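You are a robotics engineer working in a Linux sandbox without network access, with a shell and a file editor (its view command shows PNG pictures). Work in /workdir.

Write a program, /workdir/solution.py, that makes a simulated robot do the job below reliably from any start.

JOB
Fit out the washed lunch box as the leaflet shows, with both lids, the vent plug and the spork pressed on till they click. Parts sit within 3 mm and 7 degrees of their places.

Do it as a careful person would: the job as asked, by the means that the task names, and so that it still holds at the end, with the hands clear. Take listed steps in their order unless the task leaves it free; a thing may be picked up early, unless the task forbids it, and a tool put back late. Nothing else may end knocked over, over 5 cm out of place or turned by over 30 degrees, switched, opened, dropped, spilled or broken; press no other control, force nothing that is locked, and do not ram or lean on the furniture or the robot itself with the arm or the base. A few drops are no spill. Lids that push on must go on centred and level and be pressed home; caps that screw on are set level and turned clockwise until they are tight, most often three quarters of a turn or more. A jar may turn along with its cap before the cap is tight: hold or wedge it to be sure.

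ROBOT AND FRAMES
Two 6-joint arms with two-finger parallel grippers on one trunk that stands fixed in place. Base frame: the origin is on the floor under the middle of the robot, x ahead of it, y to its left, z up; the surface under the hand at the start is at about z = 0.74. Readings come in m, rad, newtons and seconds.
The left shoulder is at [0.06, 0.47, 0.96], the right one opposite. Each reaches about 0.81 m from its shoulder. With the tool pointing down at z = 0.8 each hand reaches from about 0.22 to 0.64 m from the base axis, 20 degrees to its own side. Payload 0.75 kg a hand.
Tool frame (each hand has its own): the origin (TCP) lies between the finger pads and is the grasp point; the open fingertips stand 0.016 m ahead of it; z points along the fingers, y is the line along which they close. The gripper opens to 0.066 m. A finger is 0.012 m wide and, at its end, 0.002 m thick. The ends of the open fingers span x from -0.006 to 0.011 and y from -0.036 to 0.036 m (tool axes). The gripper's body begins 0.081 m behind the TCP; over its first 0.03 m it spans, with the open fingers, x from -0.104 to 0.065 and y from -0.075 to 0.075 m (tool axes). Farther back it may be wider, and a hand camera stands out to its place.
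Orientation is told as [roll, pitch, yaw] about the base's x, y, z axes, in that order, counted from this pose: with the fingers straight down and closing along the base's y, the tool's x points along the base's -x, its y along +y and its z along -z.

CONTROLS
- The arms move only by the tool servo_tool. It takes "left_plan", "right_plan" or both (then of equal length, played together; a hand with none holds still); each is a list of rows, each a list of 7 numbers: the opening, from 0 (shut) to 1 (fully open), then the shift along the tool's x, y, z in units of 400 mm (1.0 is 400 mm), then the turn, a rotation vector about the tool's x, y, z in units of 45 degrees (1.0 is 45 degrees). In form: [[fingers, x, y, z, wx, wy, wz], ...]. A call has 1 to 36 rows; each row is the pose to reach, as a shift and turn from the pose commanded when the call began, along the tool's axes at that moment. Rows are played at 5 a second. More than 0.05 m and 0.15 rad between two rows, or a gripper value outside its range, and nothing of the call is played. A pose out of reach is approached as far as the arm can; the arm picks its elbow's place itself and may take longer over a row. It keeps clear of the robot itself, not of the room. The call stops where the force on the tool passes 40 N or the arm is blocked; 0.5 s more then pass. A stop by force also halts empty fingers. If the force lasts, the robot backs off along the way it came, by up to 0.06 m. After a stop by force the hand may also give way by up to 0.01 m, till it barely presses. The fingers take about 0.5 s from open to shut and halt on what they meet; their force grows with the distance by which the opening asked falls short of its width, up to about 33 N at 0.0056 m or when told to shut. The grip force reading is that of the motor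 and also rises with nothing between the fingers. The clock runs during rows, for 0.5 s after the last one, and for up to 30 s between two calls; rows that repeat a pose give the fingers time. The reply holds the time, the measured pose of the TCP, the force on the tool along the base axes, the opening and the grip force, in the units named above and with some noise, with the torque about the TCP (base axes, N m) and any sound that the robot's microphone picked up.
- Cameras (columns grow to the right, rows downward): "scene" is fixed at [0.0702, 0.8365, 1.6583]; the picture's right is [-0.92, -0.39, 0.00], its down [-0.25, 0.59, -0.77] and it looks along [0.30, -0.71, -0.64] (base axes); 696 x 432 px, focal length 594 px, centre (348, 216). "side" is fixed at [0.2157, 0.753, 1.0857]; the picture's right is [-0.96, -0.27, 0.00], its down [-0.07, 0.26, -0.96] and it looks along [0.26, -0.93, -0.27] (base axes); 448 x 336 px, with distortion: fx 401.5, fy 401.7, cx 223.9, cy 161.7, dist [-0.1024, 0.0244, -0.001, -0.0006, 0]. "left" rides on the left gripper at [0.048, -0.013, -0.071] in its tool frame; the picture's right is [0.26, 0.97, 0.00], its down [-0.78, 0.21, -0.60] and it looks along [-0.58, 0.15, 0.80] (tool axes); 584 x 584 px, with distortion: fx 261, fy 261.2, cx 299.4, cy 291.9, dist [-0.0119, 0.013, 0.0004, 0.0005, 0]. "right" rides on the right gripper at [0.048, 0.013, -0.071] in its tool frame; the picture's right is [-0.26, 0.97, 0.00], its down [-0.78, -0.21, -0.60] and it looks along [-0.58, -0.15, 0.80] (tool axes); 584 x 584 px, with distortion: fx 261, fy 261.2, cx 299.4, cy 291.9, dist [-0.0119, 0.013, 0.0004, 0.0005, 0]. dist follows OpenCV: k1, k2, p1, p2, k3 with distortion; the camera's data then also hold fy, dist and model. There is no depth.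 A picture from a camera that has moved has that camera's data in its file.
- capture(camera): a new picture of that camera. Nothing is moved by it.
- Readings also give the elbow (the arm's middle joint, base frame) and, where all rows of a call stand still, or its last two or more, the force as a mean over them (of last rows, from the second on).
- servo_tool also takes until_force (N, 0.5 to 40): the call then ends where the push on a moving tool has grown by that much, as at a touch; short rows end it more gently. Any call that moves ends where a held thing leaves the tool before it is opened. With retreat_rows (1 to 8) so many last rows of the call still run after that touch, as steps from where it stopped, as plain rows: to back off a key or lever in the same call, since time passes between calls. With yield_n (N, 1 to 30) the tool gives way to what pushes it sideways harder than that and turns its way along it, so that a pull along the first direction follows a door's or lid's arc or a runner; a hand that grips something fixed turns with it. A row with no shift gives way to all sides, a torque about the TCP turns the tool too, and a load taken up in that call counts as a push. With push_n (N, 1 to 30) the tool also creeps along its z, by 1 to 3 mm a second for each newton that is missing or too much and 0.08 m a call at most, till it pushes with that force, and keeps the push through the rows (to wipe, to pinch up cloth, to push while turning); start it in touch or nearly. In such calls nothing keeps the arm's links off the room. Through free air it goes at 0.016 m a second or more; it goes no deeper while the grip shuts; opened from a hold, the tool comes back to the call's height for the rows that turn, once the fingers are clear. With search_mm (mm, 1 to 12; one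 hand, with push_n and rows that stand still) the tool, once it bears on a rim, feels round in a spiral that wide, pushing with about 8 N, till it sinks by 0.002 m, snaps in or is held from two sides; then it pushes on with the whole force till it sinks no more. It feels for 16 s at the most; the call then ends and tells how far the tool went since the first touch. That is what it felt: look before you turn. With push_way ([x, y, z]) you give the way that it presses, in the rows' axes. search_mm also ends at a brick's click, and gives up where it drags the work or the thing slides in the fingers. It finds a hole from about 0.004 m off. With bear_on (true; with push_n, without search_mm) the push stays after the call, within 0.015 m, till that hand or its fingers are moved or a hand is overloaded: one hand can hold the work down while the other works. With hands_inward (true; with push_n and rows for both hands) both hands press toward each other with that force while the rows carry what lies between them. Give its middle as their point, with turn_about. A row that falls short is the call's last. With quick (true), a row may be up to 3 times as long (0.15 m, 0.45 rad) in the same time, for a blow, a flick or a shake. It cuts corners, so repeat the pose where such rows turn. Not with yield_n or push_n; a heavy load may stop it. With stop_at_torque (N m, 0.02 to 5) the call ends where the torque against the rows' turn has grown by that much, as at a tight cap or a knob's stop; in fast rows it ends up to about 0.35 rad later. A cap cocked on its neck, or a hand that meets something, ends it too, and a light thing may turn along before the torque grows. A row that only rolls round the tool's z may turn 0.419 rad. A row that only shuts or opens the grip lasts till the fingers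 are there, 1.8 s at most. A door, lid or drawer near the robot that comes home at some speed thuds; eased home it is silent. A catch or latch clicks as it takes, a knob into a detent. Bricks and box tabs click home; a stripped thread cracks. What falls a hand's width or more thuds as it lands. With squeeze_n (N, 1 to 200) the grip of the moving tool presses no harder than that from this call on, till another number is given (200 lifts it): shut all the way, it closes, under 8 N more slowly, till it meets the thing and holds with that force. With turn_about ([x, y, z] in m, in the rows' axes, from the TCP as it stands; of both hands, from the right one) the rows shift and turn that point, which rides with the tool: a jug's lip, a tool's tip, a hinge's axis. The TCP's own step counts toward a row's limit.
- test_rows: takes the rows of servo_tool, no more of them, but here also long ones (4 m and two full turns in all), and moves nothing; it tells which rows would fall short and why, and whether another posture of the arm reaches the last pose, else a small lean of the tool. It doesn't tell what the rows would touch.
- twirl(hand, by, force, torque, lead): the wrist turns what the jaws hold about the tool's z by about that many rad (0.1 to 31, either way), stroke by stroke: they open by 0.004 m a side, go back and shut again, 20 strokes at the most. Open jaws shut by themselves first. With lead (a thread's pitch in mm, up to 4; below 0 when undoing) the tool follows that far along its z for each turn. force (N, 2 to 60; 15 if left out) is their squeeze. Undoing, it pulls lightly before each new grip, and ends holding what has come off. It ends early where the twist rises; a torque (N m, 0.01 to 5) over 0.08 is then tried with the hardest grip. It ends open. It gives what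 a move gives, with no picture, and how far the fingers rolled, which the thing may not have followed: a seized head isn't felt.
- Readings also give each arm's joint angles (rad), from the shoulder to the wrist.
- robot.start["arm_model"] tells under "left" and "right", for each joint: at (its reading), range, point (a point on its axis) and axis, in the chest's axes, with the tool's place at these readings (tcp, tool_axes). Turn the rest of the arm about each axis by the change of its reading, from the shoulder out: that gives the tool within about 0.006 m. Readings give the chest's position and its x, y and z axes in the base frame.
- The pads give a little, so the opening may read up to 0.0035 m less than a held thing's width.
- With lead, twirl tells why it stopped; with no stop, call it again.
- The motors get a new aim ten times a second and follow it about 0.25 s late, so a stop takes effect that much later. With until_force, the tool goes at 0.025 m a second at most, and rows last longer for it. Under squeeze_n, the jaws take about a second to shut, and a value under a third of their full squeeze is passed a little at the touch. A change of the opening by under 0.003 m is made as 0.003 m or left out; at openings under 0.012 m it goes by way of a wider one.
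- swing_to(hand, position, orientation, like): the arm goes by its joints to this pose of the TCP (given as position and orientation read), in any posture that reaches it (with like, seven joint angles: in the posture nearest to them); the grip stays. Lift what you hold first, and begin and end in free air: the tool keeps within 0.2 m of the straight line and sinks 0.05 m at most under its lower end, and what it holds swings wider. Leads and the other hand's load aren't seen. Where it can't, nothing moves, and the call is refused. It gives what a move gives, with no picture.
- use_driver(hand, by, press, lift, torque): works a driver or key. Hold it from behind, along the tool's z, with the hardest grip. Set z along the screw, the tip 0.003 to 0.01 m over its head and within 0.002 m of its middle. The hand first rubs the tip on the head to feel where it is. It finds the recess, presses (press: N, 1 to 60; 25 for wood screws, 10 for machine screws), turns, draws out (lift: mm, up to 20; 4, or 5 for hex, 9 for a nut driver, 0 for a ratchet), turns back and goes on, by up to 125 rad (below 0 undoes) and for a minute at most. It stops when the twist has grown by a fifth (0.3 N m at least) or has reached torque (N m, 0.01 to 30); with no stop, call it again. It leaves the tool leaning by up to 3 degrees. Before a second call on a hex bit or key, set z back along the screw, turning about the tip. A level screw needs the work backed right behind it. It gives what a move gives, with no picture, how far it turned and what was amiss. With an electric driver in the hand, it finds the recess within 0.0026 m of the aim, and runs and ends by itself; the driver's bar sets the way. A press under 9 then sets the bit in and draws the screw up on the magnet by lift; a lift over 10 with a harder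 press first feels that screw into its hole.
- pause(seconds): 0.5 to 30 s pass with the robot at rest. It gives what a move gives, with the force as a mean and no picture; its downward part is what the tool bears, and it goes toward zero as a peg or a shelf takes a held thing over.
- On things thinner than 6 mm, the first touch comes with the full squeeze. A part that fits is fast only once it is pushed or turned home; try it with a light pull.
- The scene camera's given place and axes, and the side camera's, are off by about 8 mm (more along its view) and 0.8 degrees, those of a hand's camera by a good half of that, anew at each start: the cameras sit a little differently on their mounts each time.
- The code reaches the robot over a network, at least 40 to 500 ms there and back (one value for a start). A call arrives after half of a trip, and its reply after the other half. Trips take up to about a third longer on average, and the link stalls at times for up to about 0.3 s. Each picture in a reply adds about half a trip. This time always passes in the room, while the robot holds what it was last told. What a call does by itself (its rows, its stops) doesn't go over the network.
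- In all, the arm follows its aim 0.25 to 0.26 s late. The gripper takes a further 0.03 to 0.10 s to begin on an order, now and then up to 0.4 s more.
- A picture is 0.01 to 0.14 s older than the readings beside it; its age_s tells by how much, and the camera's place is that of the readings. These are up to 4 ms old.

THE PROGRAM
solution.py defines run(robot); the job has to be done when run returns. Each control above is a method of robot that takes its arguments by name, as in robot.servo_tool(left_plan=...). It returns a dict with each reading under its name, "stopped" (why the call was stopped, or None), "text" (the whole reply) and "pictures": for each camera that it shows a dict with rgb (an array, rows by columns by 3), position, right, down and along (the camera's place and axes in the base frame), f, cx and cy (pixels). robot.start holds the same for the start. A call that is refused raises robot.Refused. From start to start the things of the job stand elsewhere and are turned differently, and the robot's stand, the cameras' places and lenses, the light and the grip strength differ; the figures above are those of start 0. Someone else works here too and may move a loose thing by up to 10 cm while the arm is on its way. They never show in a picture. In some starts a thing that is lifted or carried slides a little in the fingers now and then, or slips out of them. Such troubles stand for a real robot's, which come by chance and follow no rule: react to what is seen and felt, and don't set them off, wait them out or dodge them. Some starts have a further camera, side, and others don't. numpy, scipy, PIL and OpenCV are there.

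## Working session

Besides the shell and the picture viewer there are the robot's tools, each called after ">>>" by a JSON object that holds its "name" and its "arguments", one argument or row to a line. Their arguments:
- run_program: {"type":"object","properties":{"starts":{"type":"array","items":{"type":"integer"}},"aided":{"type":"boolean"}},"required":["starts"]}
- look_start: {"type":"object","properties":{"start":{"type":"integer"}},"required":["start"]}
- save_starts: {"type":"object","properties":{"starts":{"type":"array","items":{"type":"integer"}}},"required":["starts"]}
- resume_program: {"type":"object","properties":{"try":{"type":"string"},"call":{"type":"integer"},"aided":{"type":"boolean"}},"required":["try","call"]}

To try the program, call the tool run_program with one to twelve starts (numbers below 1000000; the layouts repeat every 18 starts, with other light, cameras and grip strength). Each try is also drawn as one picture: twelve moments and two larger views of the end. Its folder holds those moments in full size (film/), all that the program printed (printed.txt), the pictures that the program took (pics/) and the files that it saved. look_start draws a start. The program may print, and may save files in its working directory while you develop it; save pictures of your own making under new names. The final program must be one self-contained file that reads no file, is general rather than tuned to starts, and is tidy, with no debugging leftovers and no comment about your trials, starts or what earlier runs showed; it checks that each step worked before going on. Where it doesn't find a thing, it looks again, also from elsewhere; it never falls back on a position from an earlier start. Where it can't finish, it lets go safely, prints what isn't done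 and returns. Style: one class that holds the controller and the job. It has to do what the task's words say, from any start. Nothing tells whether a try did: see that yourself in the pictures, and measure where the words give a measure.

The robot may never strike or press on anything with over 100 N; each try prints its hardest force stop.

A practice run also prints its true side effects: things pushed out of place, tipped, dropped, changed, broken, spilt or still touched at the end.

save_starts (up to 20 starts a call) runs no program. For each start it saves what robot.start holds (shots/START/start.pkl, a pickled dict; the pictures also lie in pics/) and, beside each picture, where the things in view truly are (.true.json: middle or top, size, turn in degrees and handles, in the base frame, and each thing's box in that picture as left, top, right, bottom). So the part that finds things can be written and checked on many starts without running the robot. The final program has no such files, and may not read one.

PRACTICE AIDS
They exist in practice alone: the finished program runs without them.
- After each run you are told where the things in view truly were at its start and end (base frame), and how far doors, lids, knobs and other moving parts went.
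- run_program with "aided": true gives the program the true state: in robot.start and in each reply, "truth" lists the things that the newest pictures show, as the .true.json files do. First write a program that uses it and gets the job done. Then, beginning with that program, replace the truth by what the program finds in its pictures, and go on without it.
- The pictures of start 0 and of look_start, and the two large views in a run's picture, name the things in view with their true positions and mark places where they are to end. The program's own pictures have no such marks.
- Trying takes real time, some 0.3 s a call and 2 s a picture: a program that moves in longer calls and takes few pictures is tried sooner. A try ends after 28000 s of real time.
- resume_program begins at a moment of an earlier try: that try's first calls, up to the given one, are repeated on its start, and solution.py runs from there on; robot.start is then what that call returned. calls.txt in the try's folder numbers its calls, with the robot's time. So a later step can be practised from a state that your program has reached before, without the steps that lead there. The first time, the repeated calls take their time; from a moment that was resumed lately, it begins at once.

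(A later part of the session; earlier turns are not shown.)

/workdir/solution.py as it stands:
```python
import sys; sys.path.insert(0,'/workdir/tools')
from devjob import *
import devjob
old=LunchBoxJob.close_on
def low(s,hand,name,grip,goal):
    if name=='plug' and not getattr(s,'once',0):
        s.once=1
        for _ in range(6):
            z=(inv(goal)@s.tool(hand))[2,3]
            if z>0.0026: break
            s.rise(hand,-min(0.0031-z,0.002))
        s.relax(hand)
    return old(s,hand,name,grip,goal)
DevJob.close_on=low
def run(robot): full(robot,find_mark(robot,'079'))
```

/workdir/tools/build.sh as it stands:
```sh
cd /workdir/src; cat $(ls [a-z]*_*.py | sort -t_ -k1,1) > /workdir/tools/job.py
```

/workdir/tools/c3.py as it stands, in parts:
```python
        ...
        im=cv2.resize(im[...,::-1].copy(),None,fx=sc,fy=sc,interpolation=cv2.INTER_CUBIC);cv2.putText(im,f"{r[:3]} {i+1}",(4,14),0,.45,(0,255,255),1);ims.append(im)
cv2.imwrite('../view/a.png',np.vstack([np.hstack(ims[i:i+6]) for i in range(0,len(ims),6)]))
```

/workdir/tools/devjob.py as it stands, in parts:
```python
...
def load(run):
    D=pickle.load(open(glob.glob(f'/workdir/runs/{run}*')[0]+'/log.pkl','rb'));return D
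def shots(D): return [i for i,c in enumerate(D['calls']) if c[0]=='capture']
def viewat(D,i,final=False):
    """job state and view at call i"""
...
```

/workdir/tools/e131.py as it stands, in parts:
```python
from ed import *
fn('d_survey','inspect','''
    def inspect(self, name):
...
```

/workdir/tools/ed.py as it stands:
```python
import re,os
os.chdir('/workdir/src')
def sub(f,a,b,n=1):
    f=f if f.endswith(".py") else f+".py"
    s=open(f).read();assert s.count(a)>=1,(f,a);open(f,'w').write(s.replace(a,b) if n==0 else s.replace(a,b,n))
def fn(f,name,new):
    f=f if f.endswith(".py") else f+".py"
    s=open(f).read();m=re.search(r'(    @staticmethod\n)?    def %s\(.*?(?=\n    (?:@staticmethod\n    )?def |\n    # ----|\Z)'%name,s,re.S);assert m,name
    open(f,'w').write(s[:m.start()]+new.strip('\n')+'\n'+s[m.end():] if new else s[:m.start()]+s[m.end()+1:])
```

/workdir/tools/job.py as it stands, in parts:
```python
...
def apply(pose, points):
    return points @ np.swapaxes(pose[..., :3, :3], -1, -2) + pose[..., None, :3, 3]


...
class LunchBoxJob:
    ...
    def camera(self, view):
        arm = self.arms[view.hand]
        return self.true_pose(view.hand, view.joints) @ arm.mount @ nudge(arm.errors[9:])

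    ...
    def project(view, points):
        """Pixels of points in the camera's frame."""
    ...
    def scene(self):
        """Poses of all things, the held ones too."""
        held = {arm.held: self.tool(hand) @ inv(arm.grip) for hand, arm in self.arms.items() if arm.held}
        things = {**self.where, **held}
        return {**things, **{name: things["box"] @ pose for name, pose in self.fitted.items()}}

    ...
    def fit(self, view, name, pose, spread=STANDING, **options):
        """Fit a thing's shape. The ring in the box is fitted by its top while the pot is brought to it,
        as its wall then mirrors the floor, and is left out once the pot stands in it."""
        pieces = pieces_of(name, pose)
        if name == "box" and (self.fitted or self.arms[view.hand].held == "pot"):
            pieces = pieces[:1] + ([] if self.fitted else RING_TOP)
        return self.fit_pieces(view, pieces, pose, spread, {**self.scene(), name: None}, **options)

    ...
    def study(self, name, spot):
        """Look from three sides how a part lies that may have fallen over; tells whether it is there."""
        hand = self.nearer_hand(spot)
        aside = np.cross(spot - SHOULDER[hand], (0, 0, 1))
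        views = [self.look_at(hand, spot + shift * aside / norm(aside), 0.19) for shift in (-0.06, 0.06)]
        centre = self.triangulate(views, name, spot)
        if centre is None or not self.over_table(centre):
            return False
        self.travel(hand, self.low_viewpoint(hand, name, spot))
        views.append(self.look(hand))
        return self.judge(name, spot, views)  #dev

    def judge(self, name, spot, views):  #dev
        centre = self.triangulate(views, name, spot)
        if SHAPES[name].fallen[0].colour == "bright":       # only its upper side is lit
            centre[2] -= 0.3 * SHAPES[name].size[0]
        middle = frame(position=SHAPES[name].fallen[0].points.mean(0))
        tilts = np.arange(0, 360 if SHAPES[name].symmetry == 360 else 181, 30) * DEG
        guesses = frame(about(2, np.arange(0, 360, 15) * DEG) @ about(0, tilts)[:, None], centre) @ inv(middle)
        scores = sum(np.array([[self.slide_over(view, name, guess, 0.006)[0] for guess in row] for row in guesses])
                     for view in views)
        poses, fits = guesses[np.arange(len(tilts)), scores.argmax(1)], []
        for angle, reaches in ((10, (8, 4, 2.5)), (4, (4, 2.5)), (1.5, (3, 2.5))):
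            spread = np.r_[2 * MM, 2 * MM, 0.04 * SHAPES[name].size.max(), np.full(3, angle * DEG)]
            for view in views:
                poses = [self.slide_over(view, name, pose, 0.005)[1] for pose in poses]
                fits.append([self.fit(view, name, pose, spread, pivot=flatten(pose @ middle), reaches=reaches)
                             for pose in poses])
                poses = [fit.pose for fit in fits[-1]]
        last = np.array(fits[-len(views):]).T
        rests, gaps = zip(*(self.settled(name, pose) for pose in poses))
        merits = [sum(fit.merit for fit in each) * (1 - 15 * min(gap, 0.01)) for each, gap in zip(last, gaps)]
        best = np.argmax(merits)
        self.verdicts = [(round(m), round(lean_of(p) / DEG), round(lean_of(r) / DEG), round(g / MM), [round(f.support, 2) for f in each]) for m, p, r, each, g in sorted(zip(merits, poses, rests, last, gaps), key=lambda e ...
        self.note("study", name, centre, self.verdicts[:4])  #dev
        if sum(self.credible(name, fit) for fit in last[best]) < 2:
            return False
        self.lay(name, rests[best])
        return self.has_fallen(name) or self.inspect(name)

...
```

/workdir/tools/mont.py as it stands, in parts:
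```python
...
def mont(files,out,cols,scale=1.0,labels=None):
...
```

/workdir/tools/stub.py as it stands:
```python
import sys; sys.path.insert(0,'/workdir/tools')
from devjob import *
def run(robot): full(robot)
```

```bash
cd /workdir; grep -v "    down\|lowered\|line up\|track\|grip" runs/080_start91/full.txt | cut -c1-120 | sed -n '1,34p'
```

```text
  box [0. 0. 0.] yaw 0.0;  MISSING pot
  MISSING pot lid
  MISSING long divider
  MISSING short divider
  MISSING ice pack
  MISSING lid
  plug [-1.8 -0.9 -0.8] yaw 0.0;  spork [-1.6 -5.  -1.3] yaw -0.4;  rack [-4.6 -4.3 -1.7] yaw -1.4;
MARK survey 462
MARK arrange 463
TRUE pot [ 50. -29.   4.] 117 tilt 0 [0.744, 0.784]
MARK pot 464
TRUE pot lid [ 50. -29.  36.] 39 tilt 0 [0.776, 0.788]
MARK pot lid 465
TRUE long divider [12.  0.  4.] 90 tilt 0 [0.744, 0.792]
MARK long divider 466
TRUE short divider [50.  0.  4.] -179 tilt 0 [0.744, 0.792]
MARK short divider 467
TRUE ice pack [-42.  -1.   4.] 0 tilt 0 [0.744, 0.766]
MARK ice pack 468
TRUE lid [ 0.  0. 54.] 0 tilt 0 [0.794, 0.828]
MARK lid 469
[472] ===== plug left 0.43 -10.0
[491] closed 18.4 [0.  0.  3.6] 0.25 33.5
[508] sunk 4.05 [ 0.3  0.1  4.  -0.1 -0.3  0.2]
[509]   press [ -0.2   0.2 -11.5   0.3   0.2   0.2] [-0.3, -0.7, 9.5]
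[510]   press [  0.1   0.1 -10.1   0.2   0.2   0.2] [0.2, -1.4, 13.4]
[511]   press [ 0.4 -0.1 -9.1 -0.1  0.3  0.1] [0.9, -2.3, 14.7]
[512]   press [ 0.5 -0.2 -8.8 -0.   0.3  0.5] [2.6, -3.8, 17.3]
[513]   press [ 0.4 -0.2 -8.6 -0.   0.2  0.6] [0.4, -0.6, 21.0]
[514]   press [ 0.4 -0.1 -8.6  0.1  0.4  0.5] [-1.0, 0.3, 24.0]
[515]   press [ 0.3 -0.2 -8.7 -0.   0.5  0.6] [0.9, 0.8, 25.7]
[516]   press [ 0.3 -0.1 -8.6  0.1  0.4  0.5] [1.1, -2.0, 29.8]
[517]   press [ 0.2 -0.1 -8.6  0.1  0.5  0.6] [-2.3, 0.3, 27.0]
[518]   press [ 0.3 -0.1 -8.5  0.1  0.5  0.6] [2.0, -0.8, 31.9]
```

```bash
cd /workdir; grep -v "    down\|lowered\|line up\|track\|grip" runs/080_start91/full.txt | cut -c1-120 | sed -n '35,52p'
```

```text
[519]   press [ 0.3 -0.1 -8.6  0.1  0.6  0.7] [0.5, -1.1, 33.6]
[524] snaps 0
[526] measure plug 36 0.95 36 0.95 [ 0.   0.5 -0.1 -0.   0.1  0. ] [0.1 0.1 0.5 0.2 0.2 1.9]
[536]   press [ -0.4   1.2 -11.5   0.5   0.6   0. ] [0.2, -0.2, 11.0]
[537] heard: snap
[537]   press [ -0.2   0.7 -10.3   0.5   0.4   0.2] [1.9, -2.4, 9.9]
[541] measure plug 36 0.95 36 0.95 [ 0.   0.7 -0.2 -0.   0.  -0.1] [0.1 0.1 0.5 0.2 0.2 1.9]
TRUE plug [-0. 36. 10.] -129 tilt 1 [0.804, 0.824]
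MARK plug 542
[545] flip 2019.8
[545] ===== spork right 1.07 -5.0
[549] flip 1500.41
[558] closed 11.9 [-0.5  0.  -0.2] 0.01 33.1
[578] sunk 1.19 [ 0.5 -0.7  1.2  0.   0.  -0. ]
[579]   press [-0.9 -0.5 -9.1  0.   0.1  0. ] [-2.2, -2.5, 12.0]
[580]   press [-0.9 -0.3 -9.1  0.1  0.1  0.1] [-0.7, -0.9, 16.9]
[581]   press [-0.9 -0.1 -9.   0.   0.3  0.1] [-0.1, 1.1, 20.1]
[582]   press [-1.   0.1 -8.9  0.   0.4  0.1] [2.3, 4.2, 21.8]
```

```bash
cd /workdir/tools; cp stub.py ../solution.py
```

```text
(no output)
```

>>> {"name": "run_program", "arguments": {
  "starts": [97,98,99,100,101,102,103,104,105,106,107,108]
}}

```text
start 97: the program ran to its end; ended at 911 s after 582 calls; force stops 0; side effects: none; picture: runs/081_start97/film.png
truly, at the start (base frame, m): lunch box middle [0.449, -0.064, 0.77], turned -154.0 degrees; dressing pot middle [0.414, 0.33, 0.76], turned -147.0 degrees; long divider middle [0.622, 0.126, 0.774], turned -82.0 degrees; short divider middle [0.582, 0.121, 0.774], turned -82.0 degrees; ice pack middle [0.383, 0.158, 0.751], turned -148.0 degrees; dressing pot lid middle [0.605, 0.001, 0.746], turned -23.0 degrees; lunch box lid middle [0.537, -0.305, 0.757], turned -38.0 degrees; vent plug middle [0.401, 0.074, 0.75], turned -95.0 degrees; spork middle [0.343, -0.31, 0.757], turned -95.0 degrees; spork rest middle [0.343, -0.305, 0.746], turned -95.0 degrees; peg rack middle [0.603, 0.124, 0.755], turned -82.0 degrees
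truly, at the end (base frame, m): lunch box middle [0.356, -0.022, 0.77], turned 180.0 degrees; dressing pot middle [0.307, 0.008, 0.764], turned 155.0 degrees; long divider middle [0.345, -0.021, 0.768], turned -91.0 degrees; short divider middle [0.306, -0.021, 0.768], turned 0.0 degrees; ice pack middle [0.398, -0.022, 0.755], turned 180.0 degrees; dressing pot lid middle [0.307, 0.008, 0.782], turned 90.0 degrees; lunch box lid middle [0.356, -0.022, 0.811], turned 180.0 degrees; vent plug middle [0.355, -0.057, 0.814], turned -99.0 degrees; spork middle [0.356, 0.014, 0.81], turned -180.0 degrees; juice jug middle [0.37, 0.557, 0.774], turned -90.0 degrees; dust cover middle [0.545, 0.575, 0.778], turned -90.0 degrees; spork rest middle [0.343, -0.305, 0.746], turned -95.0 degrees; juicer motor base middle [0.48, 0.775, 0.779], turned -90.0 degrees
Setback: the box does not lie as expected
The lunch box is fitted out.

start 98: the program ran to its end; ended at 1042 s after 628 calls; force stops 0; side effects: none; picture: runs/081_start98/film.png
truly, at the start (base frame, m): lunch box middle [0.497, -0.088, 0.77], turned -91.0 degrees; dressing pot middle [0.547, 0.231, 0.76], turned -55.0 degrees; long divider middle [0.627, 0.089, 0.774], turned -101.0 degrees; short divider middle [0.586, 0.097, 0.774], turned -101.0 degrees; ice pack middle [0.36, 0.187, 0.751], turned 155.0 degrees; dressing pot lid middle [0.356, -0.1, 0.746], turned -95.0 degrees; lunch box lid middle [0.568, -0.355, 0.757], turned 84.0 degrees; vent plug middle [0.386, 0.026, 0.75], turned -163.0 degrees; spork middle [0.333, -0.221, 0.757], turned -104.0 degrees; juicer motor base middle [0.48, 0.725, 0.779], turned -90.0 degrees; juice jug middle [0.37, 0.507, 0.774], turned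 -90.0 degrees; drive spindle middle [0.365, 0.88, 0.788], turned -90.0 degrees; spindle holder middle [0.365, 0.88, 0.75], turned -90.0 degrees; dust cover middle [0.545, 0.525, 0.778], turned -90.0 degrees; spork rest middle [0.334, -0.216, 0.746], turned -104.0 degrees; pulp strainer middle [0.51, 0.95, 0.755], turned -90.0 degrees
truly, at the end (base frame, m): lunch box middle [0.368, 0.016, 0.77], turned -164.0 degrees; dressing pot middle [0.314, 0.03, 0.764], turned -106.0 degrees; long divider middle [0.357, 0.013, 0.768], turned -74.0 degrees; short divider middle [0.321, 0.003, 0.768], turned 16.0 degrees; ice pack middle [0.409, 0.027, 0.755], turned -164.0 degrees; dressing pot lid middle [0.314, 0.03, 0.782], turned -78.0 degrees; lunch box lid middle [0.368, 0.016, 0.811], turned -164.0 degrees; vent plug middle [0.378, -0.018, 0.814], turned -93.0 degrees; spork middle [0.359, 0.051, 0.81], turned -164.0 degrees; juice jug middle [0.37, 0.507, 0.774], turned -90.0 degrees; dust cover middle [0.545, 0.525, 0.778], turned -90.0 degrees; juicer motor base middle [0.48, 0.725, 0.779], turned -90.0 degrees; spork rest middle [0.334, -0.216, 0.746], turned -104.0 degrees
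Setback: the fingers do not get down beside the long divider
The lunch box is fitted out.

start 99: the program ran to its end; ended at 777 s after 599 calls; force stops 0; side effects: none; picture: runs/081_start99/film.png
truly, at the start (base frame, m): lunch box middle [0.534, -0.117, 0.77], turned 108.0 degrees; dressing pot middle [0.287, 0.053, 0.76], turned -167.0 degrees; long divider middle [0.561, 0.163, 0.774], turned -100.0 degrees; short divider middle [0.521, 0.17, 0.774], turned -100.0 degrees; ice pack middle [0.437, 0.318, 0.751], turned 79.0 degrees; dressing pot lid middle [0.438, 0.069, 0.746], turned 35.0 degrees; lunch box lid middle [0.505, -0.392, 0.757], turned -172.0 degrees; vent plug middle [0.348, 0.009, 0.75], turned -65.0 degrees; spork middle [0.342, -0.241, 0.757], turned -93.0 degrees; spork rest middle [0.342, -0.236, 0.746], turned -93.0 degrees; peg rack middle [0.543, 0.166, 0.755], turned -100.0 degrees
truly, at the end (base frame, m): lunch box middle [0.332, 0.024, 0.77], turned 90.0 degrees; dressing pot middle [0.362, 0.073, 0.764], turned -90.0 degrees; long divider middle [0.333, 0.035, 0.768], turned 180.0 degrees; short divider middle [0.333, 0.074, 0.768], turned -90.0 degrees; ice pack middle [0.332, -0.019, 0.755], turned 90.0 degrees; dressing pot lid middle [0.362, 0.073, 0.782], turned 61.0 degrees; lunch box lid middle [0.332, 0.024, 0.811], turned 90.0 degrees; vent plug middle [0.296, 0.025, 0.814], turned -104.0 degrees; spork middle [0.368, 0.024, 0.81], turned 90.0 degrees; juice jug middle [0.37, 0.556, 0.774], turned -90.0 degrees; dust cover middle [0.545, 0.575, 0.778], turned -90.0 degrees; spork rest middle [0.342, -0.236, 0.746], turned -93.0 degrees; juicer motor base middle [0.48, 0.775, 0.779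], turned -90.0 degrees; peg rack middle [0.542, 0.166, 0.755], turned -99.0 degrees
The lunch box is fitted out.

start 100: the program ran to its end; ended at 2130 s after 1088 calls; force stops 0; side effects: none; picture: runs/081_start100/film.png
truly, at the start (base frame, m): lunch box middle [0.509, -0.091, 0.77], turned -179.0 degrees; dressing pot middle [0.318, 0.125, 0.76], turned 62.0 degrees; long divider middle [0.577, 0.12, 0.774], turned -104.0 degrees; short divider middle [0.537, 0.129, 0.774], turned -104.0 degrees; ice pack middle [0.428, 0.322, 0.751], turned 163.0 degrees; dressing pot lid middle [0.329, 0.021, 0.746], turned -21.0 degrees; lunch box lid middle [0.481, -0.3, 0.757], turned -88.0 degrees; vent plug middle [0.36, -0.051, 0.75], turned -153.0 degrees; spork middle [0.326, -0.249, 0.757], turned -78.0 degrees; spork rest middle [0.325, -0.244, 0.746], turned -78.0 degrees; peg rack middle [0.559, 0.124, 0.755], turned -104.0 degrees
truly, at the end (base frame, m): lunch box middle [0.373, 0.015, 0.77], turned -151.0 degrees; dressing pot middle [0.316, 0.016, 0.764], turned 54.0 degrees; long divider middle [0.363, 0.01, 0.768], turned -61.0 degrees; short divider middle [0.329, -0.009, 0.768], turned -150.0 degrees; ice pack middle [0.41, 0.035, 0.755], turned -151.0 degrees; dressing pot lid middle [0.316, 0.016, 0.782], turned -3.0 degrees; lunch box lid middle [0.373, 0.015, 0.811], turned -151.0 degrees; vent plug middle [0.39, -0.017, 0.814], turned -168.0 degrees; spork middle [0.355, 0.046, 0.81], turned -151.0 degrees; juice jug middle [0.37, 0.556, 0.774], turned -90.0 degrees; dust cover middle [0.545, 0.575, 0.778], turned -90.0 degrees; spork rest middle [0.325, -0.244, 0.746], turned -78.0 degrees; juicer motor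 base middle [0.48, 0.775, 0.779], turned -90.0 degrees
Setback: the pot lid slipped out of the fingers
Setback: the pot lid slipped out of the fingers
Setback: the pot lid is out of reach
The lunch box is fitted out.

start 101: the program ran to its end; ended at 892 s after 535 calls; force stops 0; side effects: none; picture: runs/081_start101/film.png
truly, at the start (base frame, m): lunch box middle [0.454, -0.072, 0.77], turned -85.0 degrees; dressing pot middle [0.332, -0.114, 0.76], turned 94.0 degrees; long divider middle [0.587, 0.125, 0.774], turned -93.0 degrees; short divider middle [0.546, 0.127, 0.774], turned -93.0 degrees; ice pack middle [0.469, 0.274, 0.751], turned 145.0 degrees; dressing pot lid middle [0.303, -0.017, 0.746], turned 175.0 degrees; lunch box lid middle [0.519, -0.356, 0.757], turned 103.0 degrees; vent plug middle [0.485, -0.201, 0.75], turned -23.0 degrees; spork middle [0.351, -0.24, 0.757], turned -94.0 degrees; spork rest middle [0.352, -0.235, 0.746], turned -94.0 degrees; peg rack middle [0.568, 0.126, 0.755], turned -93.0 degrees
truly, at the end (base frame, m): lunch box middle [0.326, 0.041, 0.77], turned 93.0 degrees; dressing pot middle [0.353, 0.091, 0.764], turned 78.0 degrees; long divider middle [0.326, 0.052, 0.768], turned -178.0 degrees; short divider middle [0.324, 0.09, 0.768], turned -87.0 degrees; ice pack middle [0.328, -0.001, 0.755], turned 92.0 degrees; dressing pot lid middle [0.353, 0.091, 0.782], turned -132.0 degrees; lunch box lid middle [0.326, 0.041, 0.811], turned 93.0 degrees; vent plug middle [0.289, 0.039, 0.814], turned 34.0 degrees; spork middle [0.362, 0.042, 0.81], turned 92.0 degrees; juice jug middle [0.37, 0.557, 0.774], turned -90.0 degrees; dust cover middle [0.545, 0.575, 0.778],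 turned -90.0 degrees; spork rest middle [0.352, -0.235, 0.746], turned -94.0 degrees
The lunch box is fitted out.

start 102: the program ran to its end; ended at 807 s after 628 calls; force stops 0; side effects: none; picture: runs/081_start102/film.png
truly, at the start (base frame, m): lunch box middle [0.422, -0.107, 0.77], turned 175.0 degrees; dressing pot middle [0.558, 0.024, 0.76], turned 113.0 degrees; long divider middle [0.456, 0.06, 0.774], turned -90.0 degrees; short divider middle [0.415, 0.059, 0.774], turned -90.0 degrees; ice pack middle [0.475, 0.194, 0.751], turned -23.0 degrees; dressing pot lid middle [0.336, 0.211, 0.746], turned -113.0 degrees; lunch box lid middle [0.627, -0.385, 0.757], turned 146.0 degrees; vent plug middle [0.308, -0.269, 0.75], turned -108.0 degrees; spork middle [0.414, -0.262, 0.757], turned -67.0 degrees; peg rack middle [0.437, 0.06, 0.755], turned -90.0 degrees; spork rest middle [0.412, -0.257, 0.746], turned -67.0 degrees; leaflet middle [0.785, -0.013, 0.873], turned -99.0 degrees
truly, at the end (base frame, m): lunch box middle [0.364, -0.065, 0.77], turned 162.0 degrees; dressing pot middle [0.326, -0.022, 0.764], turned 52.0 degrees; long divider middle [0.353, -0.061, 0.768], turned -108.0 degrees; short divider middle [0.316, -0.049, 0.768], turned -18.0 degrees; ice pack middle [0.404, -0.077, 0.755], turned -18.0 degrees; dressing pot lid middle [0.326, -0.022, 0.782], turned -176.0 degrees; lunch box lid middle [0.364, -0.065, 0.811], turned 162.0 degrees; vent plug middle [0.352, -0.099, 0.814], turned -77.0 degrees; spork middle [0.375, -0.031, 0.81], turned 162.0 degrees; juice jug middle [0.37, 0.556, 0.774], turned -90.0 degrees; dust cover middle [0.545, 0.575, 0.778], turned -90.0 degrees; spork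 rest middle [0.412, -0.257, 0.746], turned -67.0 degrees; juicer motor base middle [0.48, 0.775, 0.779], turned -90.0 degrees
Setback: the pot does not line up with its place
Setback: the ice pack does not lie as expected
The lunch box is fitted out.

start 103: the program ran to its end; ended at 933 s after 576 calls; force stops 0; side effects: none; picture: runs/081_start103/film.png
truly, at the start (base frame, m): lunch box middle [0.527, -0.129, 0.77], turned -85.0 degrees; dressing pot middle [0.307, -0.156, 0.76], turned 178.0 degrees; long divider middle [0.451, 0.134, 0.774], turned -71.0 degrees; short divider middle [0.412, 0.12, 0.774], turned -71.0 degrees; ice pack middle [0.364, -0.024, 0.751], turned -110.0 degrees; dressing pot lid middle [0.606, 0.048, 0.746], turned -38.0 degrees; lunch box lid middle [0.638, -0.382, 0.757], turned 9.0 degrees; vent plug middle [0.339, -0.102, 0.75], turned -150.0 degrees; spork middle [0.408, -0.198, 0.757], turned -93.0 degrees; peg rack middle [0.433, 0.128, 0.755], turned -71.0 degrees; spork rest middle [0.408, -0.193, 0.746], turned -93.0 degrees
truly, at the end (base frame, m): lunch box middle [0.378, -0.007, 0.77], turned 164.0 degrees; dressing pot middle [0.339, 0.034, 0.764], turned -163.0 degrees; long divider middle [0.368, -0.004, 0.768], turned -106.0 degrees; short divider middle [0.33, 0.007, 0.768], turned -15.0 degrees; ice pack middle [0.419, -0.018, 0.755], turned -15.0 degrees; dressing pot lid middle [0.339, 0.034, 0.782], turned -135.0 degrees; lunch box lid middle [0.378, -0.007, 0.811], turned 165.0 degrees; vent plug middle [0.368, -0.042, 0.814], turned -140.0 degrees; spork middle [0.388, 0.028, 0.81], turned 164.0 degrees; spork rest middle [0.408, -0.193, 0.746], turned -93.0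 degrees; peg rack middle [0.434, 0.128, 0.755], turned -70.0 degrees
Setback: the pot lid slipped out of the fingers
The lunch box is fitted out.

start 104: the program ran to its end; ended at 756 s after 473 calls; force stops 0; side effects: none; picture: runs/081_start104/film.png
truly, at the start (base frame, m): lunch box middle [0.462, -0.1, 0.77], turned -16.0 degrees; dressing pot middle [0.478, 0.089, 0.76], turned 50.0 degrees; long divider middle [0.605, 0.164, 0.774], turned -79.0 degrees; short divider middle [0.565, 0.156, 0.774], turned -79.0 degrees; ice pack middle [0.401, 0.184, 0.751], turned -96.0 degrees; dressing pot lid middle [0.439, 0.275, 0.746], turned -173.0 degrees; lunch box lid middle [0.544, -0.324, 0.757], turned 38.0 degrees; vent plug middle [0.343, -0.406, 0.75], turned -113.0 degrees; spork middle [0.378, -0.29, 0.757], turned -107.0 degrees; spork rest middle [0.379, -0.285, 0.746], turned -107.0 degrees; peg rack middle [0.587, 0.16, 0.755], turned -79.0 degrees
truly, at the end (base frame, m): lunch box middle [0.331, 0.032, 0.77], turned 91.0 degrees; dressing pot middle [0.36, 0.081, 0.764], turned 95.0 degrees; long divider middle [0.331, 0.043, 0.768], turned -179.0 degrees; short divider middle [0.331, 0.082, 0.768], turned -89.0 degrees; ice pack middle [0.332, -0.01, 0.755], turned -89.0 degrees; dressing pot lid middle [0.36, 0.081, 0.782], turned -142.0 degrees; lunch box lid middle [0.331, 0.032, 0.811], turned 91.0 degrees; vent plug middle [0.295, 0.031, 0.815], turned -38.0 degrees; spork middle [0.367, 0.032, 0.81], turned 91.0 degrees; juice jug middle [0.37, 0.556, 0.774], turned -90.0 degrees; dust cover middle [0.545, 0.575, 0.778], turned -90.0 degrees; spork rest middle [0.379, -0.285, 0.746], turned -107.0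 degrees; juicer motor base middle [0.48, 0.775, 0.779], turned -90.0 degrees
The lunch box is fitted out.

start 105: the program ran to its end; ended at 705 s after 521 calls; force stops 0; side effects: none; picture: runs/081_start105/film.png
truly, at the start (base frame, m): lunch box middle [0.409, -0.071, 0.77], turned 153.0 degrees; dressing pot middle [0.335, 0.323, 0.76], turned 24.0 degrees; long divider middle [0.545, 0.168, 0.774], turned -65.0 degrees; short divider middle [0.507, 0.151, 0.774], turned -65.0 degrees; ice pack middle [0.297, 0.123, 0.751], turned 9.0 degrees; dressing pot lid middle [0.391, 0.14, 0.746], turned -150.0 degrees; lunch box lid middle [0.475, -0.352, 0.757], turned 96.0 degrees; vent plug middle [0.611, -0.098, 0.75], turned -93.0 degrees; spork middle [0.299, -0.267, 0.757], turned -92.0 degrees; spork rest middle [0.299, -0.262, 0.746], turned -92.0 degrees; peg rack middle [0.527, 0.16, 0.755], turned -65.0 degrees
truly, at the end (base frame, m): lunch box middle [0.354, -0.018, 0.77], turned 180.0 degrees; dressing pot middle [0.305, 0.011, 0.764], turned -41.0 degrees; long divider middle [0.343, -0.018, 0.768], turned -90.0 degrees; short divider middle [0.304, -0.018, 0.768], turned 0.0 degrees; ice pack middle [0.396, -0.019, 0.755], turned 180.0 degrees; dressing pot lid middle [0.305, 0.011, 0.782], turned 161.0 degrees; lunch box lid middle [0.354, -0.018, 0.811], turned 180.0 degrees; vent plug middle [0.353, -0.055, 0.815], turned -46.0 degrees; spork middle [0.354, 0.018, 0.81], turned -180.0 degrees; juice jug middle [0.37, 0.556, 0.774], turned -90.0 degrees; dust cover middle [0.545, 0.575, 0.778], turned -90.0 degrees; spork rest middle [0.299, -0.262, 0.746], turned -92.0 degrees; juicer motor base middle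 [0.48, 0.775, 0.779], turned -90.0 degrees
The lunch box is fitted out.

start 106: the program ran to its end; ended at 769 s after 558 calls; force stops 0; side effects: none; picture: runs/081_start106/film.png
truly, at the start (base frame, m): lunch box middle [0.534, -0.067, 0.77], turned 154.0 degrees; dressing pot middle [0.407, 0.131, 0.76], turned 169.0 degrees; long divider middle [0.576, 0.122, 0.774], turned -92.0 degrees; short divider middle [0.535, 0.124, 0.774], turned -92.0 degrees; ice pack middle [0.497, 0.307, 0.751], turned 86.0 degrees; dressing pot lid middle [0.365, 0.016, 0.746], turned -19.0 degrees; lunch box lid middle [0.628, -0.362, 0.757], turned -172.0 degrees; vent plug middle [0.561, -0.209, 0.75], turned -180.0 degrees; spork middle [0.337, -0.176, 0.757], turned -104.0 degrees; spork rest middle [0.338, -0.171, 0.746], turned -104.0 degrees; peg rack middle [0.557, 0.123, 0.755], turned -92.0 degrees
truly, at the end (base frame, m): lunch box middle [0.368, -0.009, 0.77], turned -165.0 degrees; dressing pot middle [0.313, 0.006, 0.764], turned 141.0 degrees; long divider middle [0.357, -0.012, 0.768], turned -75.0 degrees; short divider middle [0.32, -0.022, 0.768], turned 15.0 degrees; ice pack middle [0.409, 0.001, 0.755], turned 15.0 degrees; dressing pot lid middle [0.313, 0.006, 0.782], turned -45.0 degrees; lunch box lid middle [0.368, -0.009, 0.811], turned -165.0 degrees; vent plug middle [0.377, -0.044, 0.814], turned 141.0 degrees; spork middle [0.359, 0.026, 0.81], turned -165.0 degrees; juice jug middle [0.37, 0.556, 0.774], turned -90.0 degrees; dust cover middle [0.545, 0.575, 0.778], turned -90.0 degrees; spork rest middle [0.338, -0.171, 0.746], turned -104.0 degrees; juicer motor base middle [0.48, 0.775, 0.779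], turned -90.0 degrees
The lunch box is fitted out.

start 107: the program ran to its end; ended at 893 s after 588 calls; force stops 0; side effects: none; picture: runs/081_start107/film.png
truly, at the start (base frame, m): lunch box middle [0.55, -0.173, 0.77], turned 3.0 degrees; dressing pot middle [0.554, 0.025, 0.76], turned -167.0 degrees; long divider middle [0.558, 0.138, 0.774], turned -104.0 degrees; short divider middle [0.518, 0.148, 0.774], turned -104.0 degrees; ice pack middle [0.418, 0.218, 0.751], turned 13.0 degrees; dressing pot lid middle [0.397, 0.025, 0.746], turned 94.0 degrees; lunch box lid middle [0.636, -0.424, 0.757], turned 27.0 degrees; vent plug middle [0.432, -0.037, 0.75], turned -34.0 degrees; spork middle [0.356, -0.246, 0.757], turned -83.0 degrees; juice jug middle [0.42, 0.506, 0.774], turned -90.0 degrees; juicer motor base middle [0.53, 0.725, 0.779], turned -90.0 degrees; drive spindle middle [0.415, 0.88, 0.788], turned -90.0 degrees; spork rest middle [0.356, -0.242, 0.746], turned -83.0 degrees; spindle holder middle [0.415, 0.88, 0.75], turned -90.0 degrees; dust cover middle [0.595, 0.525, 0.778], turned -90.0 degrees; pulp strainer middle [0.56, 0.95, 0.755], turned -90.0 degrees
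truly, at the end (base frame, m): lunch box middle [0.369, 0.042, 0.77], turned 90.0 degrees; dressing pot middle [0.397, 0.091, 0.764], turned 175.0 degrees; long divider middle [0.369, 0.053, 0.768], turned -180.0 degrees; short divider middle [0.368, 0.091, 0.768], turned -89.0 degrees; ice pack middle [0.369, 0.0, 0.755], turned -90.0 degrees; dressing pot lid middle [0.397, 0.091, 0.782], turned -146.0 degrees; lunch box lid middle [0.369, 0.042, 0.811], turned 90.0 degrees; vent plug middle [0.332, 0.042, 0.814], turned -4.0 degrees; spork middle [0.405, 0.043, 0.81], turned 91.0 degrees; juice jug middle [0.42, 0.506, 0.774], turned -90.0 degrees; dust cover middle [0.595, 0.525, 0.778], turned -90.0 degrees; spork rest middle [0.356, -0.242, 0.746], turned -83.0 degrees; juicer motor base middle [0.53, 0.725, 0.779], turned -90.0 degrees
The lunch box is fitted out.

start 108: the program ran to its end; ended at 909 s after 609 calls; force stops 0; side effects: none; picture: runs/081_start108/film.png
truly, at the start (base frame, m): lunch box middle [0.516, -0.016, 0.77], turned 173.0 degrees; dressing pot middle [0.368, 0.209, 0.76], turned 2.0 degrees; long divider middle [0.586, 0.151, 0.774], turned -70.0 degrees; short divider middle [0.547, 0.137, 0.774], turned -70.0 degrees; ice pack middle [0.449, 0.242, 0.751], turned -24.0 degrees; dressing pot lid middle [0.331, 0.022, 0.746], turned 104.0 degrees; lunch box lid middle [0.523, -0.385, 0.757], turned 26.0 degrees; vent plug middle [0.507, -0.121, 0.75], turned -131.0 degrees; spork middle [0.313, -0.211, 0.757], turned -102.0 degrees; spork rest middle [0.314, -0.207, 0.746], turned -102.0 degrees; peg rack middle [0.568, 0.145, 0.755], turned -70.0 degrees
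truly, at the end (base frame, m): lunch box middle [0.329, 0.022, 0.77], turned 92.0 degrees; dressing pot middle [0.357, 0.072, 0.764], turned 40.0 degrees; long divider middle [0.329, 0.033, 0.768], turned -178.0 degrees; short divider middle [0.328, 0.072, 0.768], turned -88.0 degrees; ice pack middle [0.331, -0.021, 0.755], turned -88.0 degrees; dressing pot lid middle [0.357, 0.072, 0.782], turned 159.0 degrees; lunch box lid middle [0.329, 0.022, 0.811], turned 92.0 degrees; vent plug middle [0.293, 0.02, 0.814], turned -77.0 degrees; spork middle [0.365, 0.023, 0.81], turned 92.0 degrees; spork rest middle [0.314, -0.207, 0.746], turned -102.0 degrees
Setback: the ice pack slipped out of the fingers
The lunch box is fitted out.
```

```bash
cd /workdir; grep "=====\|Setback\|study\|closed\|BLOCK\|MARK" runs/081_start100/full.txt | cut -c1-135 | sed -n '1,48p'
```

```text
MARK survey 82
[111] ===== aside pot lid left 0.47 [300. 240. 740.] 0.0 180.0
[126] closed 44.2 [-0.   0.  -0.5] 0.04 33.3
[152] ===== aside plug right 0.02 [ 280. -120.  740.] 0.0 180.0
[163] closed 18.5 [-1.4  0.   0.9] 0.19 33.0
[191] study plug [ 280.1 -120.2  753.3] [(110, 5, 0, 2, [0.95, 0.91, 0.84]), (109, 4, 0, 2, [0.95, 0.89, 0.84]), (109, 4, 0, 2, [0.95, 
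[207] closed 2.3 [0.3 0.  1.5] 0.55 33.0
MARK arrange 226
[229] ===== pot left 0.82 0.0
[241] closed 36.9 [ 0.2 -0.   0.5] -0.17 33.4
MARK pot 274
[276] ===== pot lid left 0.33 0.0
[287] closed 44.1 [-1.7  0.  -1.2] 0.36 32.8
Setback: the pot lid slipped out of the fingers
[303] study pot lid [348.  183.2 746.4] [(294, 179, 180, 3, [0.91, 0.81, 0.71]), (294, 179, 180, 3, [0.91, 0.81, 0.71]), (291, 179, 180
[303] ===== aside pot lid left 8.74 [540.  326.  762.5] 90.0 45.0
[315] closed 43.9 [-1.4  0.  -1.5] 0.47 32.5
[342] study pot lid [543.1 320.1 766.2] [(256, 89, 90, 3, [0.94, 0.9, 0.89]), (206, 91, 90, 1, [0.94, 0.97, 0.97]), (206, 91, 90, 1, [0
[342] ===== aside pot lid left 8.51 [580. 300. 740.] 0.0 135.0
[355] closed 44.3 [ 0.2 -0.  -2.3] -0.48 33.6
[384] study pot lid [581.6 300.8 746.8] [(298, 179, 180, 3, [0.93, 0.81, 0.69]), (281, 179, 180, 3, [0.93, 0.81, 0.59]), (278, 179, 180
[384] ===== aside pot lid left 8.43 [300.  306.  762.5] 90.0 45.0
[401] closed 43.9 [-1.1  0.  -1. ] 0.11 33.5
[431] study pot lid [304.3 301.4 765.2] [(287, 91, 90, 2, [0.97, 0.91, 0.97]), (286, 91, 90, 2, [0.96, 0.93, 0.97]), (137, 56, 56, 1, [
[431] ===== aside pot lid left 8.44 [580. 300. 740.] 0.0 135.0
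[443] closed 44.2 [ 0.8  0.  -2. ] -1.77 33.6
Setback: the pot lid slipped out of the fingers
[461] study pot lid [565.4 332.1 747.8] [(277, 179, 180, 4, [0.91, 0.81, 0.72]), (275, 179, 180, 4, [0.89, 0.79, 0.76]), (271, 179, 180
[461] ===== aside pot lid left 9.1 [346.  200.  762.5] 90.0 40.0
[472] closed 44.5 [-0.1 -0.  -0.1] -0.58 33.0
[498] study pot lid [338.7 200.4 763.3] [(216, 88, 90, 2, [0.86, 0.93, 0.81]), (211, 88, 90, 2, [0.86, 0.92, 0.8]), (71, 130, 130, 8, [
[498] ===== aside pot lid left 9.57 [380. 200. 740.] 0.0 140.0
[512] closed 44.5 [ 0.3  0.  -0.4] 0.51 32.6
[541] study pot lid [381.8 198.2 746.3] [(301, 179, 180, 3, [0.96, 0.82, 0.63]), (291, 179, 180, 2, [0.94, 0.8, 0.64]), (205, 1, 0, 1, 
[541] ===== aside pot lid left 8.59 [300.  314.  762.5] 90.0 45.0
[557] closed 44.3 [-1.3 -0.  -1.4] 0.27 32.6
[585] study pot lid [297.5 319.5 764.9] [(221, 89, 90, 1, [0.97, 0.97, 0.95]), (221, 89, 90, 1, [0.97, 0.97, 0.95]), (219, 89, 90, 1, [
[585] ===== aside pot lid left 8.44 [580. 300. 740.] 0.0 135.0
[598] closed 44.2 [ 0.4  0.  -1.6] -0.56 32.7
[627] study pot lid [582.4 301.9 747.3] [(280, 177, 180, 4, [0.95, 0.82, 0.58]), (277, 177, 180, 4, [0.96, 0.8, 0.58]), (270, 178, 180,
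[627] ===== aside pot lid left 8.44 [300.  306.  762.5] 90.0 45.0
[640] closed 43.9 [-0.6  0.  -2. ] 0.62 32.9
[671] study pot lid [303.8 299.1 765.1] [(300, 91, 90, 1, [0.97, 0.94, 0.98]), (296, 91, 90, 1, [0.96, 0.94, 0.98]), (153, 89, 90, 3, [
[671] ===== aside pot lid left 8.44 [580. 300. 740.] 0.0 135.0
[683] closed 44.3 [ 0.1  0.  -0.8] -1.83 32.8
[713] study pot lid [582.4 300.8 746.4] [(201, 0, 0, 0, [0.83, 0.83, 0.98]), (199, 0, 0, 0, [0.84, 0.8, 0.98]), (197, 0, 0, 0, [0.82, 0
Setback: the pot lid is out of reach
[728] study pot lid [582.2 300.8 746.8] [(219, 0, 0, 1, [0.96, 0.86, 0.96]), (219, 1, 0, 1, [0.96, 0.86, 0.96]), (217, 0, 0, 1, [0.94, 
```

```bash
cd /workdir; grep -B9 "^Setback" runs/081_start98/full.txt -h | cut -c1-130;  grep -B16 "^Setback: the pot" runs/081_start102/full.txt -h | grep -v "    down" | cut -c1-130; grep -c BLOCKED runs/081_*/full.txt | sed 's/runs.081_start//; s/.full.txt//' | tr '\n' ' '
```

```text
MARK pot lid 291
[294] track long divider 167 0.87 [ 4.   1.   0.3 -0.3  0.   1.6] [0.1 0.2 0.3 0.2 0.2 0.1] 0.06 
[294] flip 143.09
[294] ===== long divider left 7.35 -35.0
[298] track long divider 140 0.76 [ 0.4 -0.7  0.4 -0.1  0.1 -0.3] [0.3 0.1 0.3 0.1 0.2 0.1] -0.01 
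[298] flip 1286.42
[299]     down [ 3.3 -2.8  1.2 -0.2  0.3 -0.4] [-2.8, 1.1, 0.3]
[302]   lowered 4 [-0.2  0.4  4.6  0.2  2.7 -0.1]
[303]     down [ -3.2   2.4 -14.    0.4   3.8  -0.2] [-2.2, 1.1, 0.5]
Setback: the fingers do not get down beside the long divider
[122] track box 228 0.99 [ 1.  -0.9  0.7  0.1  0.1 -0.2] [0.2 0.2 0.4 0.1 0.2 0.1] -0.02 
[122] line up 16.0 [-0.5  3.1 -1.8  1.   0.9 -0.1]
[132]   lowered 10 [-0.4 -0.4 -1.2  0.6  0.8  0.1]
[133] grip pot 132 0.89 [ 0.3  0.1 -0.2  0.2 -0.1 -0.1] 0.6 
[133] track box 210 0.99 [ 2.4 -3.1  0.2  0.   0.  -0.9] [0.2 0.2 0.3 0.1 0.2 0.1] 0.01 
[133] line up 16.0 [-1.3  3.8 -1.   0.6  0.7 -0.8]
[138]   lowered 5 [ 0.5  0.2 -1.8  0.2  0.3  0.3]
[139] grip pot 124 0.83 [ 0.2  0.  -0.1  0.1 -0.1 -0. ] 0.65 
[139] track box 248 0.99 [ 0.3 -1.3 -0.1 -0.  -0.  -0.4] [0.2 0.2 0.4 0.1 0.2 0.1] 0.01 
[139] line up 16.0 [ 0.8  1.8 -1.9  0.3  0.3 -0.1]
[146]   lowered 7 [-1.  -0.  -1.7  0.1  0.5  0. ]
[147] grip pot 123 0.83 [ 0.2  0.1 -0.1  0.1 -0.1 -0.1] 0.66 
[147] track box 234 0.99 [ 1.  -1.9  0.   0.  -0.  -0.8] [0.2 0.2 0.3 0.1 0.2 0.1] 0.02 
[147] line up 16.0 [-0.9  2.6 -1.7  0.1  0.5 -0.8]
Setback: the pot does not line up with its place
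100:0 101:0 102:0 103:0 104:0 105:1 106:0 107:0 108:2 97:0 98:0 99:0 
```

```bash
cd /workdir/tools; python - <<'EOF'
from devjob import *
D=load('081_start100');S=[i+1 for i in shots(D)]
ims=[]
for last in (342,384,671,713):
    for i in [s for s in S if s<=last][-3:]:
        J,v,tr=viewat(D,i-1);p=J.project(v,apply(inv(J.camera(v)),J.where['pot lid'][None,:3,3]))[0]
        r=130 if i==last else 80
        x,y=np.clip(p,r,584-r).astype(int);im=cv2.resize(np.uint8(np.clip(v.image,0,255))[y-r:y+r,x-r:x+r,::-1],(200,200));cv2.putText(im,str(i),(4,20),0,.6,(0,255,255),2);ims.append(im)
mont(ims,'../view/a.png',6)
EOF
```

```text
(no output)
```

View /workdir/view/a.png

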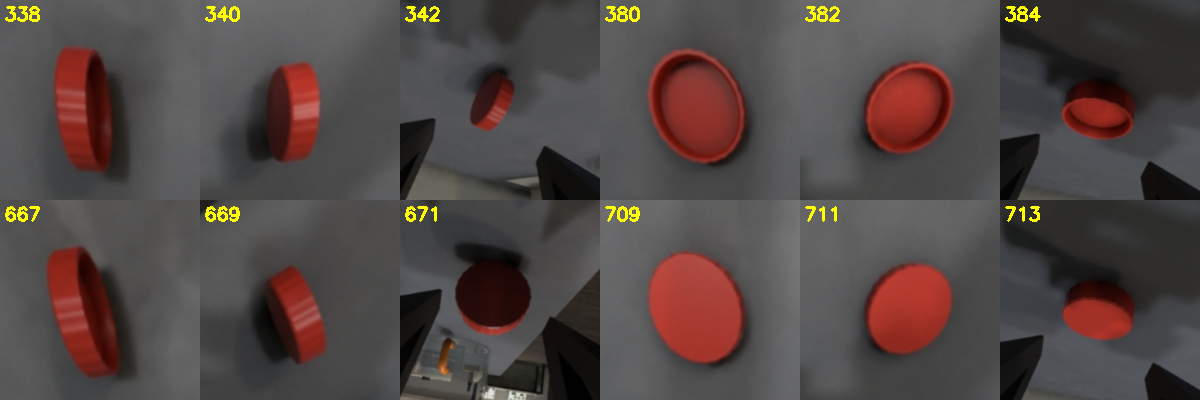

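```bash
cd /workdir/tools; cat > e137.py <<'EOF'
from ed import *
sub('d_survey','''        merits = [sum(fit.merit for fit in each) * (1 - 15 * min(gap, 0.01)) for each, gap in zip(last, gaps)]
''','''        end_for_end = np.array(rests)[:, :2, 2] @ self.scene()[name][:2, 2] < -0.7
        merits = [sum(fit.merit for fit in each) * (1 - 15 * min(gap, 0.01)) * (1 - 0.5 * reversal)
                  for each, gap, reversal in zip(last, gaps, end_for_end)]
''')
sub('d_survey','''        """Look from three sides how a part lies that may have fallen over; tells whether it is there."""''',
'''        """Look from three sides how a part lies that may have fallen over; tells whether it is there.
        One that was on its side is unlikely to have turned end for end."""''')
EOF
python e137.py; cp job.py job_081.py; sh build.sh; python - <<'EOF'
from devjob import *
import job_081,io,contextlib
D=load('081_start100');S=[i+1 for i in shots(D)]
for last in (342,431,498,585,671,384,713):
    out=[]
    for cls in (job_081.LunchBoxJob,LunchBoxJob):
        vs=[viewat(D,i-1) for i in [s for s in S if s<=last][-3:]];J=vs[-1][0];J.robot=SimpleNamespace(calls=[]);p0=J.where['pot lid'].copy();J.inspect=lambda n:True
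        with contextlib.redirect_stdout(io.StringIO()): cls.judge(J,'pot lid',p0[:3,3],[v[1] for v in vs])
        p=J.where['pot lid'];out.append((round(float(p[:3,2]@p0[:3,2]),2),J.verdicts[0][:3],J.verdicts[0][4]))
    print(last,*out)
EOF
```

```text
342 (-1.0, (256, 89, 90), [0.94, 0.9, 0.89]) (1.0, (206, 91, 90), [0.94, 0.97, 0.97])
431 (1.0, (287, 91, 90), [0.97, 0.91, 0.97]) (1.0, (287, 91, 90), [0.97, 0.91, 0.97])
498 (-1.0, (216, 88, 90), [0.86, 0.93, 0.81]) (-1.0, (108, 88, 90), [0.86, 0.93, 0.81])
585 (-1.0, (221, 89, 90), [0.97, 0.97, 0.95]) (-1.0, (110, 89, 90), [0.97, 0.97, 0.95])
671 (1.0, (300, 91, 90), [0.97, 0.94, 0.98]) (1.0, (300, 91, 90), [0.97, 0.94, 0.98])
384 (-1.0, (298, 179, 180), [0.93, 0.81, 0.69]) (-1.0, (298, 179, 180), [0.93, 0.81, 0.69])
713 (1.0, (201, 0, 0), [0.83, 0.83, 0.98]) (1.0, (201, 0, 0), [0.83, 0.83, 0.98])
```

```bash
cd /workdir/tools; cat > e138.py <<'EOF'
from ed import *
sub('d_survey','''        end_for_end = np.array(rests)[:, :2, 2] @ self.scene()[name][:2, 2] < -0.7
        merits = [sum(fit.merit for fit in each) * (1 - 15 * min(gap, 0.01)) * (1 - 0.5 * reversal)
                  for each, gap, reversal in zip(last, gaps, end_for_end)]
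''','''        merits = [sum(fit.merit for fit in each) * (1 - 15 * min(gap, 0.01)) * (1 - 0.3 * (rest[:2, 2] @ axis < -0.7))
                  for each, gap, rest in zip(last, gaps, rests)]
''')
sub('d_survey','''        poses, fits = guesses[np.arange(len(tilts)), scores.argmax(1)], []
''','''        axis = self.scene()[name][:2, 2]
        poses, fits = guesses[np.arange(len(tilts)), (scores + 0.03 * guesses[..., :2, 2] @ axis).argmax(1)], []
''')
EOF
python e138.py; sh build.sh; python - <<'EOF'
from devjob import *
import job_081,io,contextlib
D=load('081_start100');S=[i+1 for i in shots(D)]
for last in (342,431,498,585,671,384,713):
    out=[]
    for cls in (LunchBoxJob,):
        vs=[viewat(D,i-1) for i in [s for s in S if s<=last][-3:]];J=vs[-1][0];J.robot=SimpleNamespace(calls=[]);p0=J.where['pot lid'].copy();J.inspect=lambda n:True
        with contextlib.redirect_stdout(io.StringIO()): cls.judge(J,'pot lid',p0[:3,3],[v[1] for v in vs])
        p=J.where['pot lid'];out.append((round(float(p[:3,2]@p0[:3,2]),2),J.verdicts[0][:3],J.verdicts[0][4]))
    print(last,*out)
EOF
cd ..; grep -n "" runs/081_start102/full.txt | sed -n '/===== pot /,/Setback/p' | grep -v "    down" | cut -d: -f2- | cut -c1-120 | sed -n '5,19p'
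```

```text
342 (1.0, (206, 91, 90), [0.94, 0.97, 0.97])
431 (1.0, (287, 91, 90), [0.97, 0.91, 0.97])
498 (1.0, (184, 91, 90), [0.86, 0.97, 0.84])
585 (1.0, (195, 91, 90), [0.96, 0.96, 0.65])
671 (1.0, (300, 91, 90), [0.97, 0.94, 0.98])
384 (-1.0, (298, 179, 180), [0.93, 0.81, 0.69])
713 (1.0, (201, 0, 0), [0.83, 0.83, 0.98])
[100] closed 37.0 [-1.3 -0.  -1.5] 0.25 30.7
[102]   other 96 0.65 [ 0.2 -0.1 -0.3 -0.1  0.8  0.2]
[102] grip pot 95 0.64 [ 0.1 -0.  -0.2 -0.2  0.8  0.2] -0.11 
[104] grip pot 132 0.89 [-0.4 -0.   0.1 -0.4  0.1  0.4] 0.68 
[104] track box 219 0.95 [ 2.7  3.8  1.   0.1 -0.1 -0.4] [0.1 0.2 0.2 0.2 0.1 0.2] 0.23 
[107]   lowered 3 [ 0.3 -0.1 -0.8  0.5  0.7 -0.1]
[108] grip pot 129 0.87 [ 0.1  0.1  0.  -0.1  0.2  0.1] 0.55 
[108] track box 212 0.95 [ 0.5  0.5 -0.5  0.2 -0.  -0.2] [0.2 0.2 0.2 0.1 0.1 0.2] 0.12 
[108] line up 66.0 [-0.2 -0.3 -1.4  0.3  0.7 -0.3]
[108]   lowered 0 [-0.2 -0.3 -1.4  0.3  0.7 -0.3]
[122] grip pot 131 0.88 [ 0.3  0.1 -0.3  0.3 -0.2 -0.2] 0.56 
[122] track box 228 0.99 [ 1.  -0.9  0.7  0.1  0.1 -0.2] [0.2 0.2 0.4 0.1 0.2 0.1] -0.02 
[122] line up 16.0 [-0.5  3.1 -1.8  1.   0.9 -0.1]
[132]   lowered 10 [-0.4 -0.4 -1.2  0.6  0.8  0.1]
[133] grip pot 132 0.89 [ 0.3  0.1 -0.2  0.2 -0.1 -0.1] 0.6 
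```

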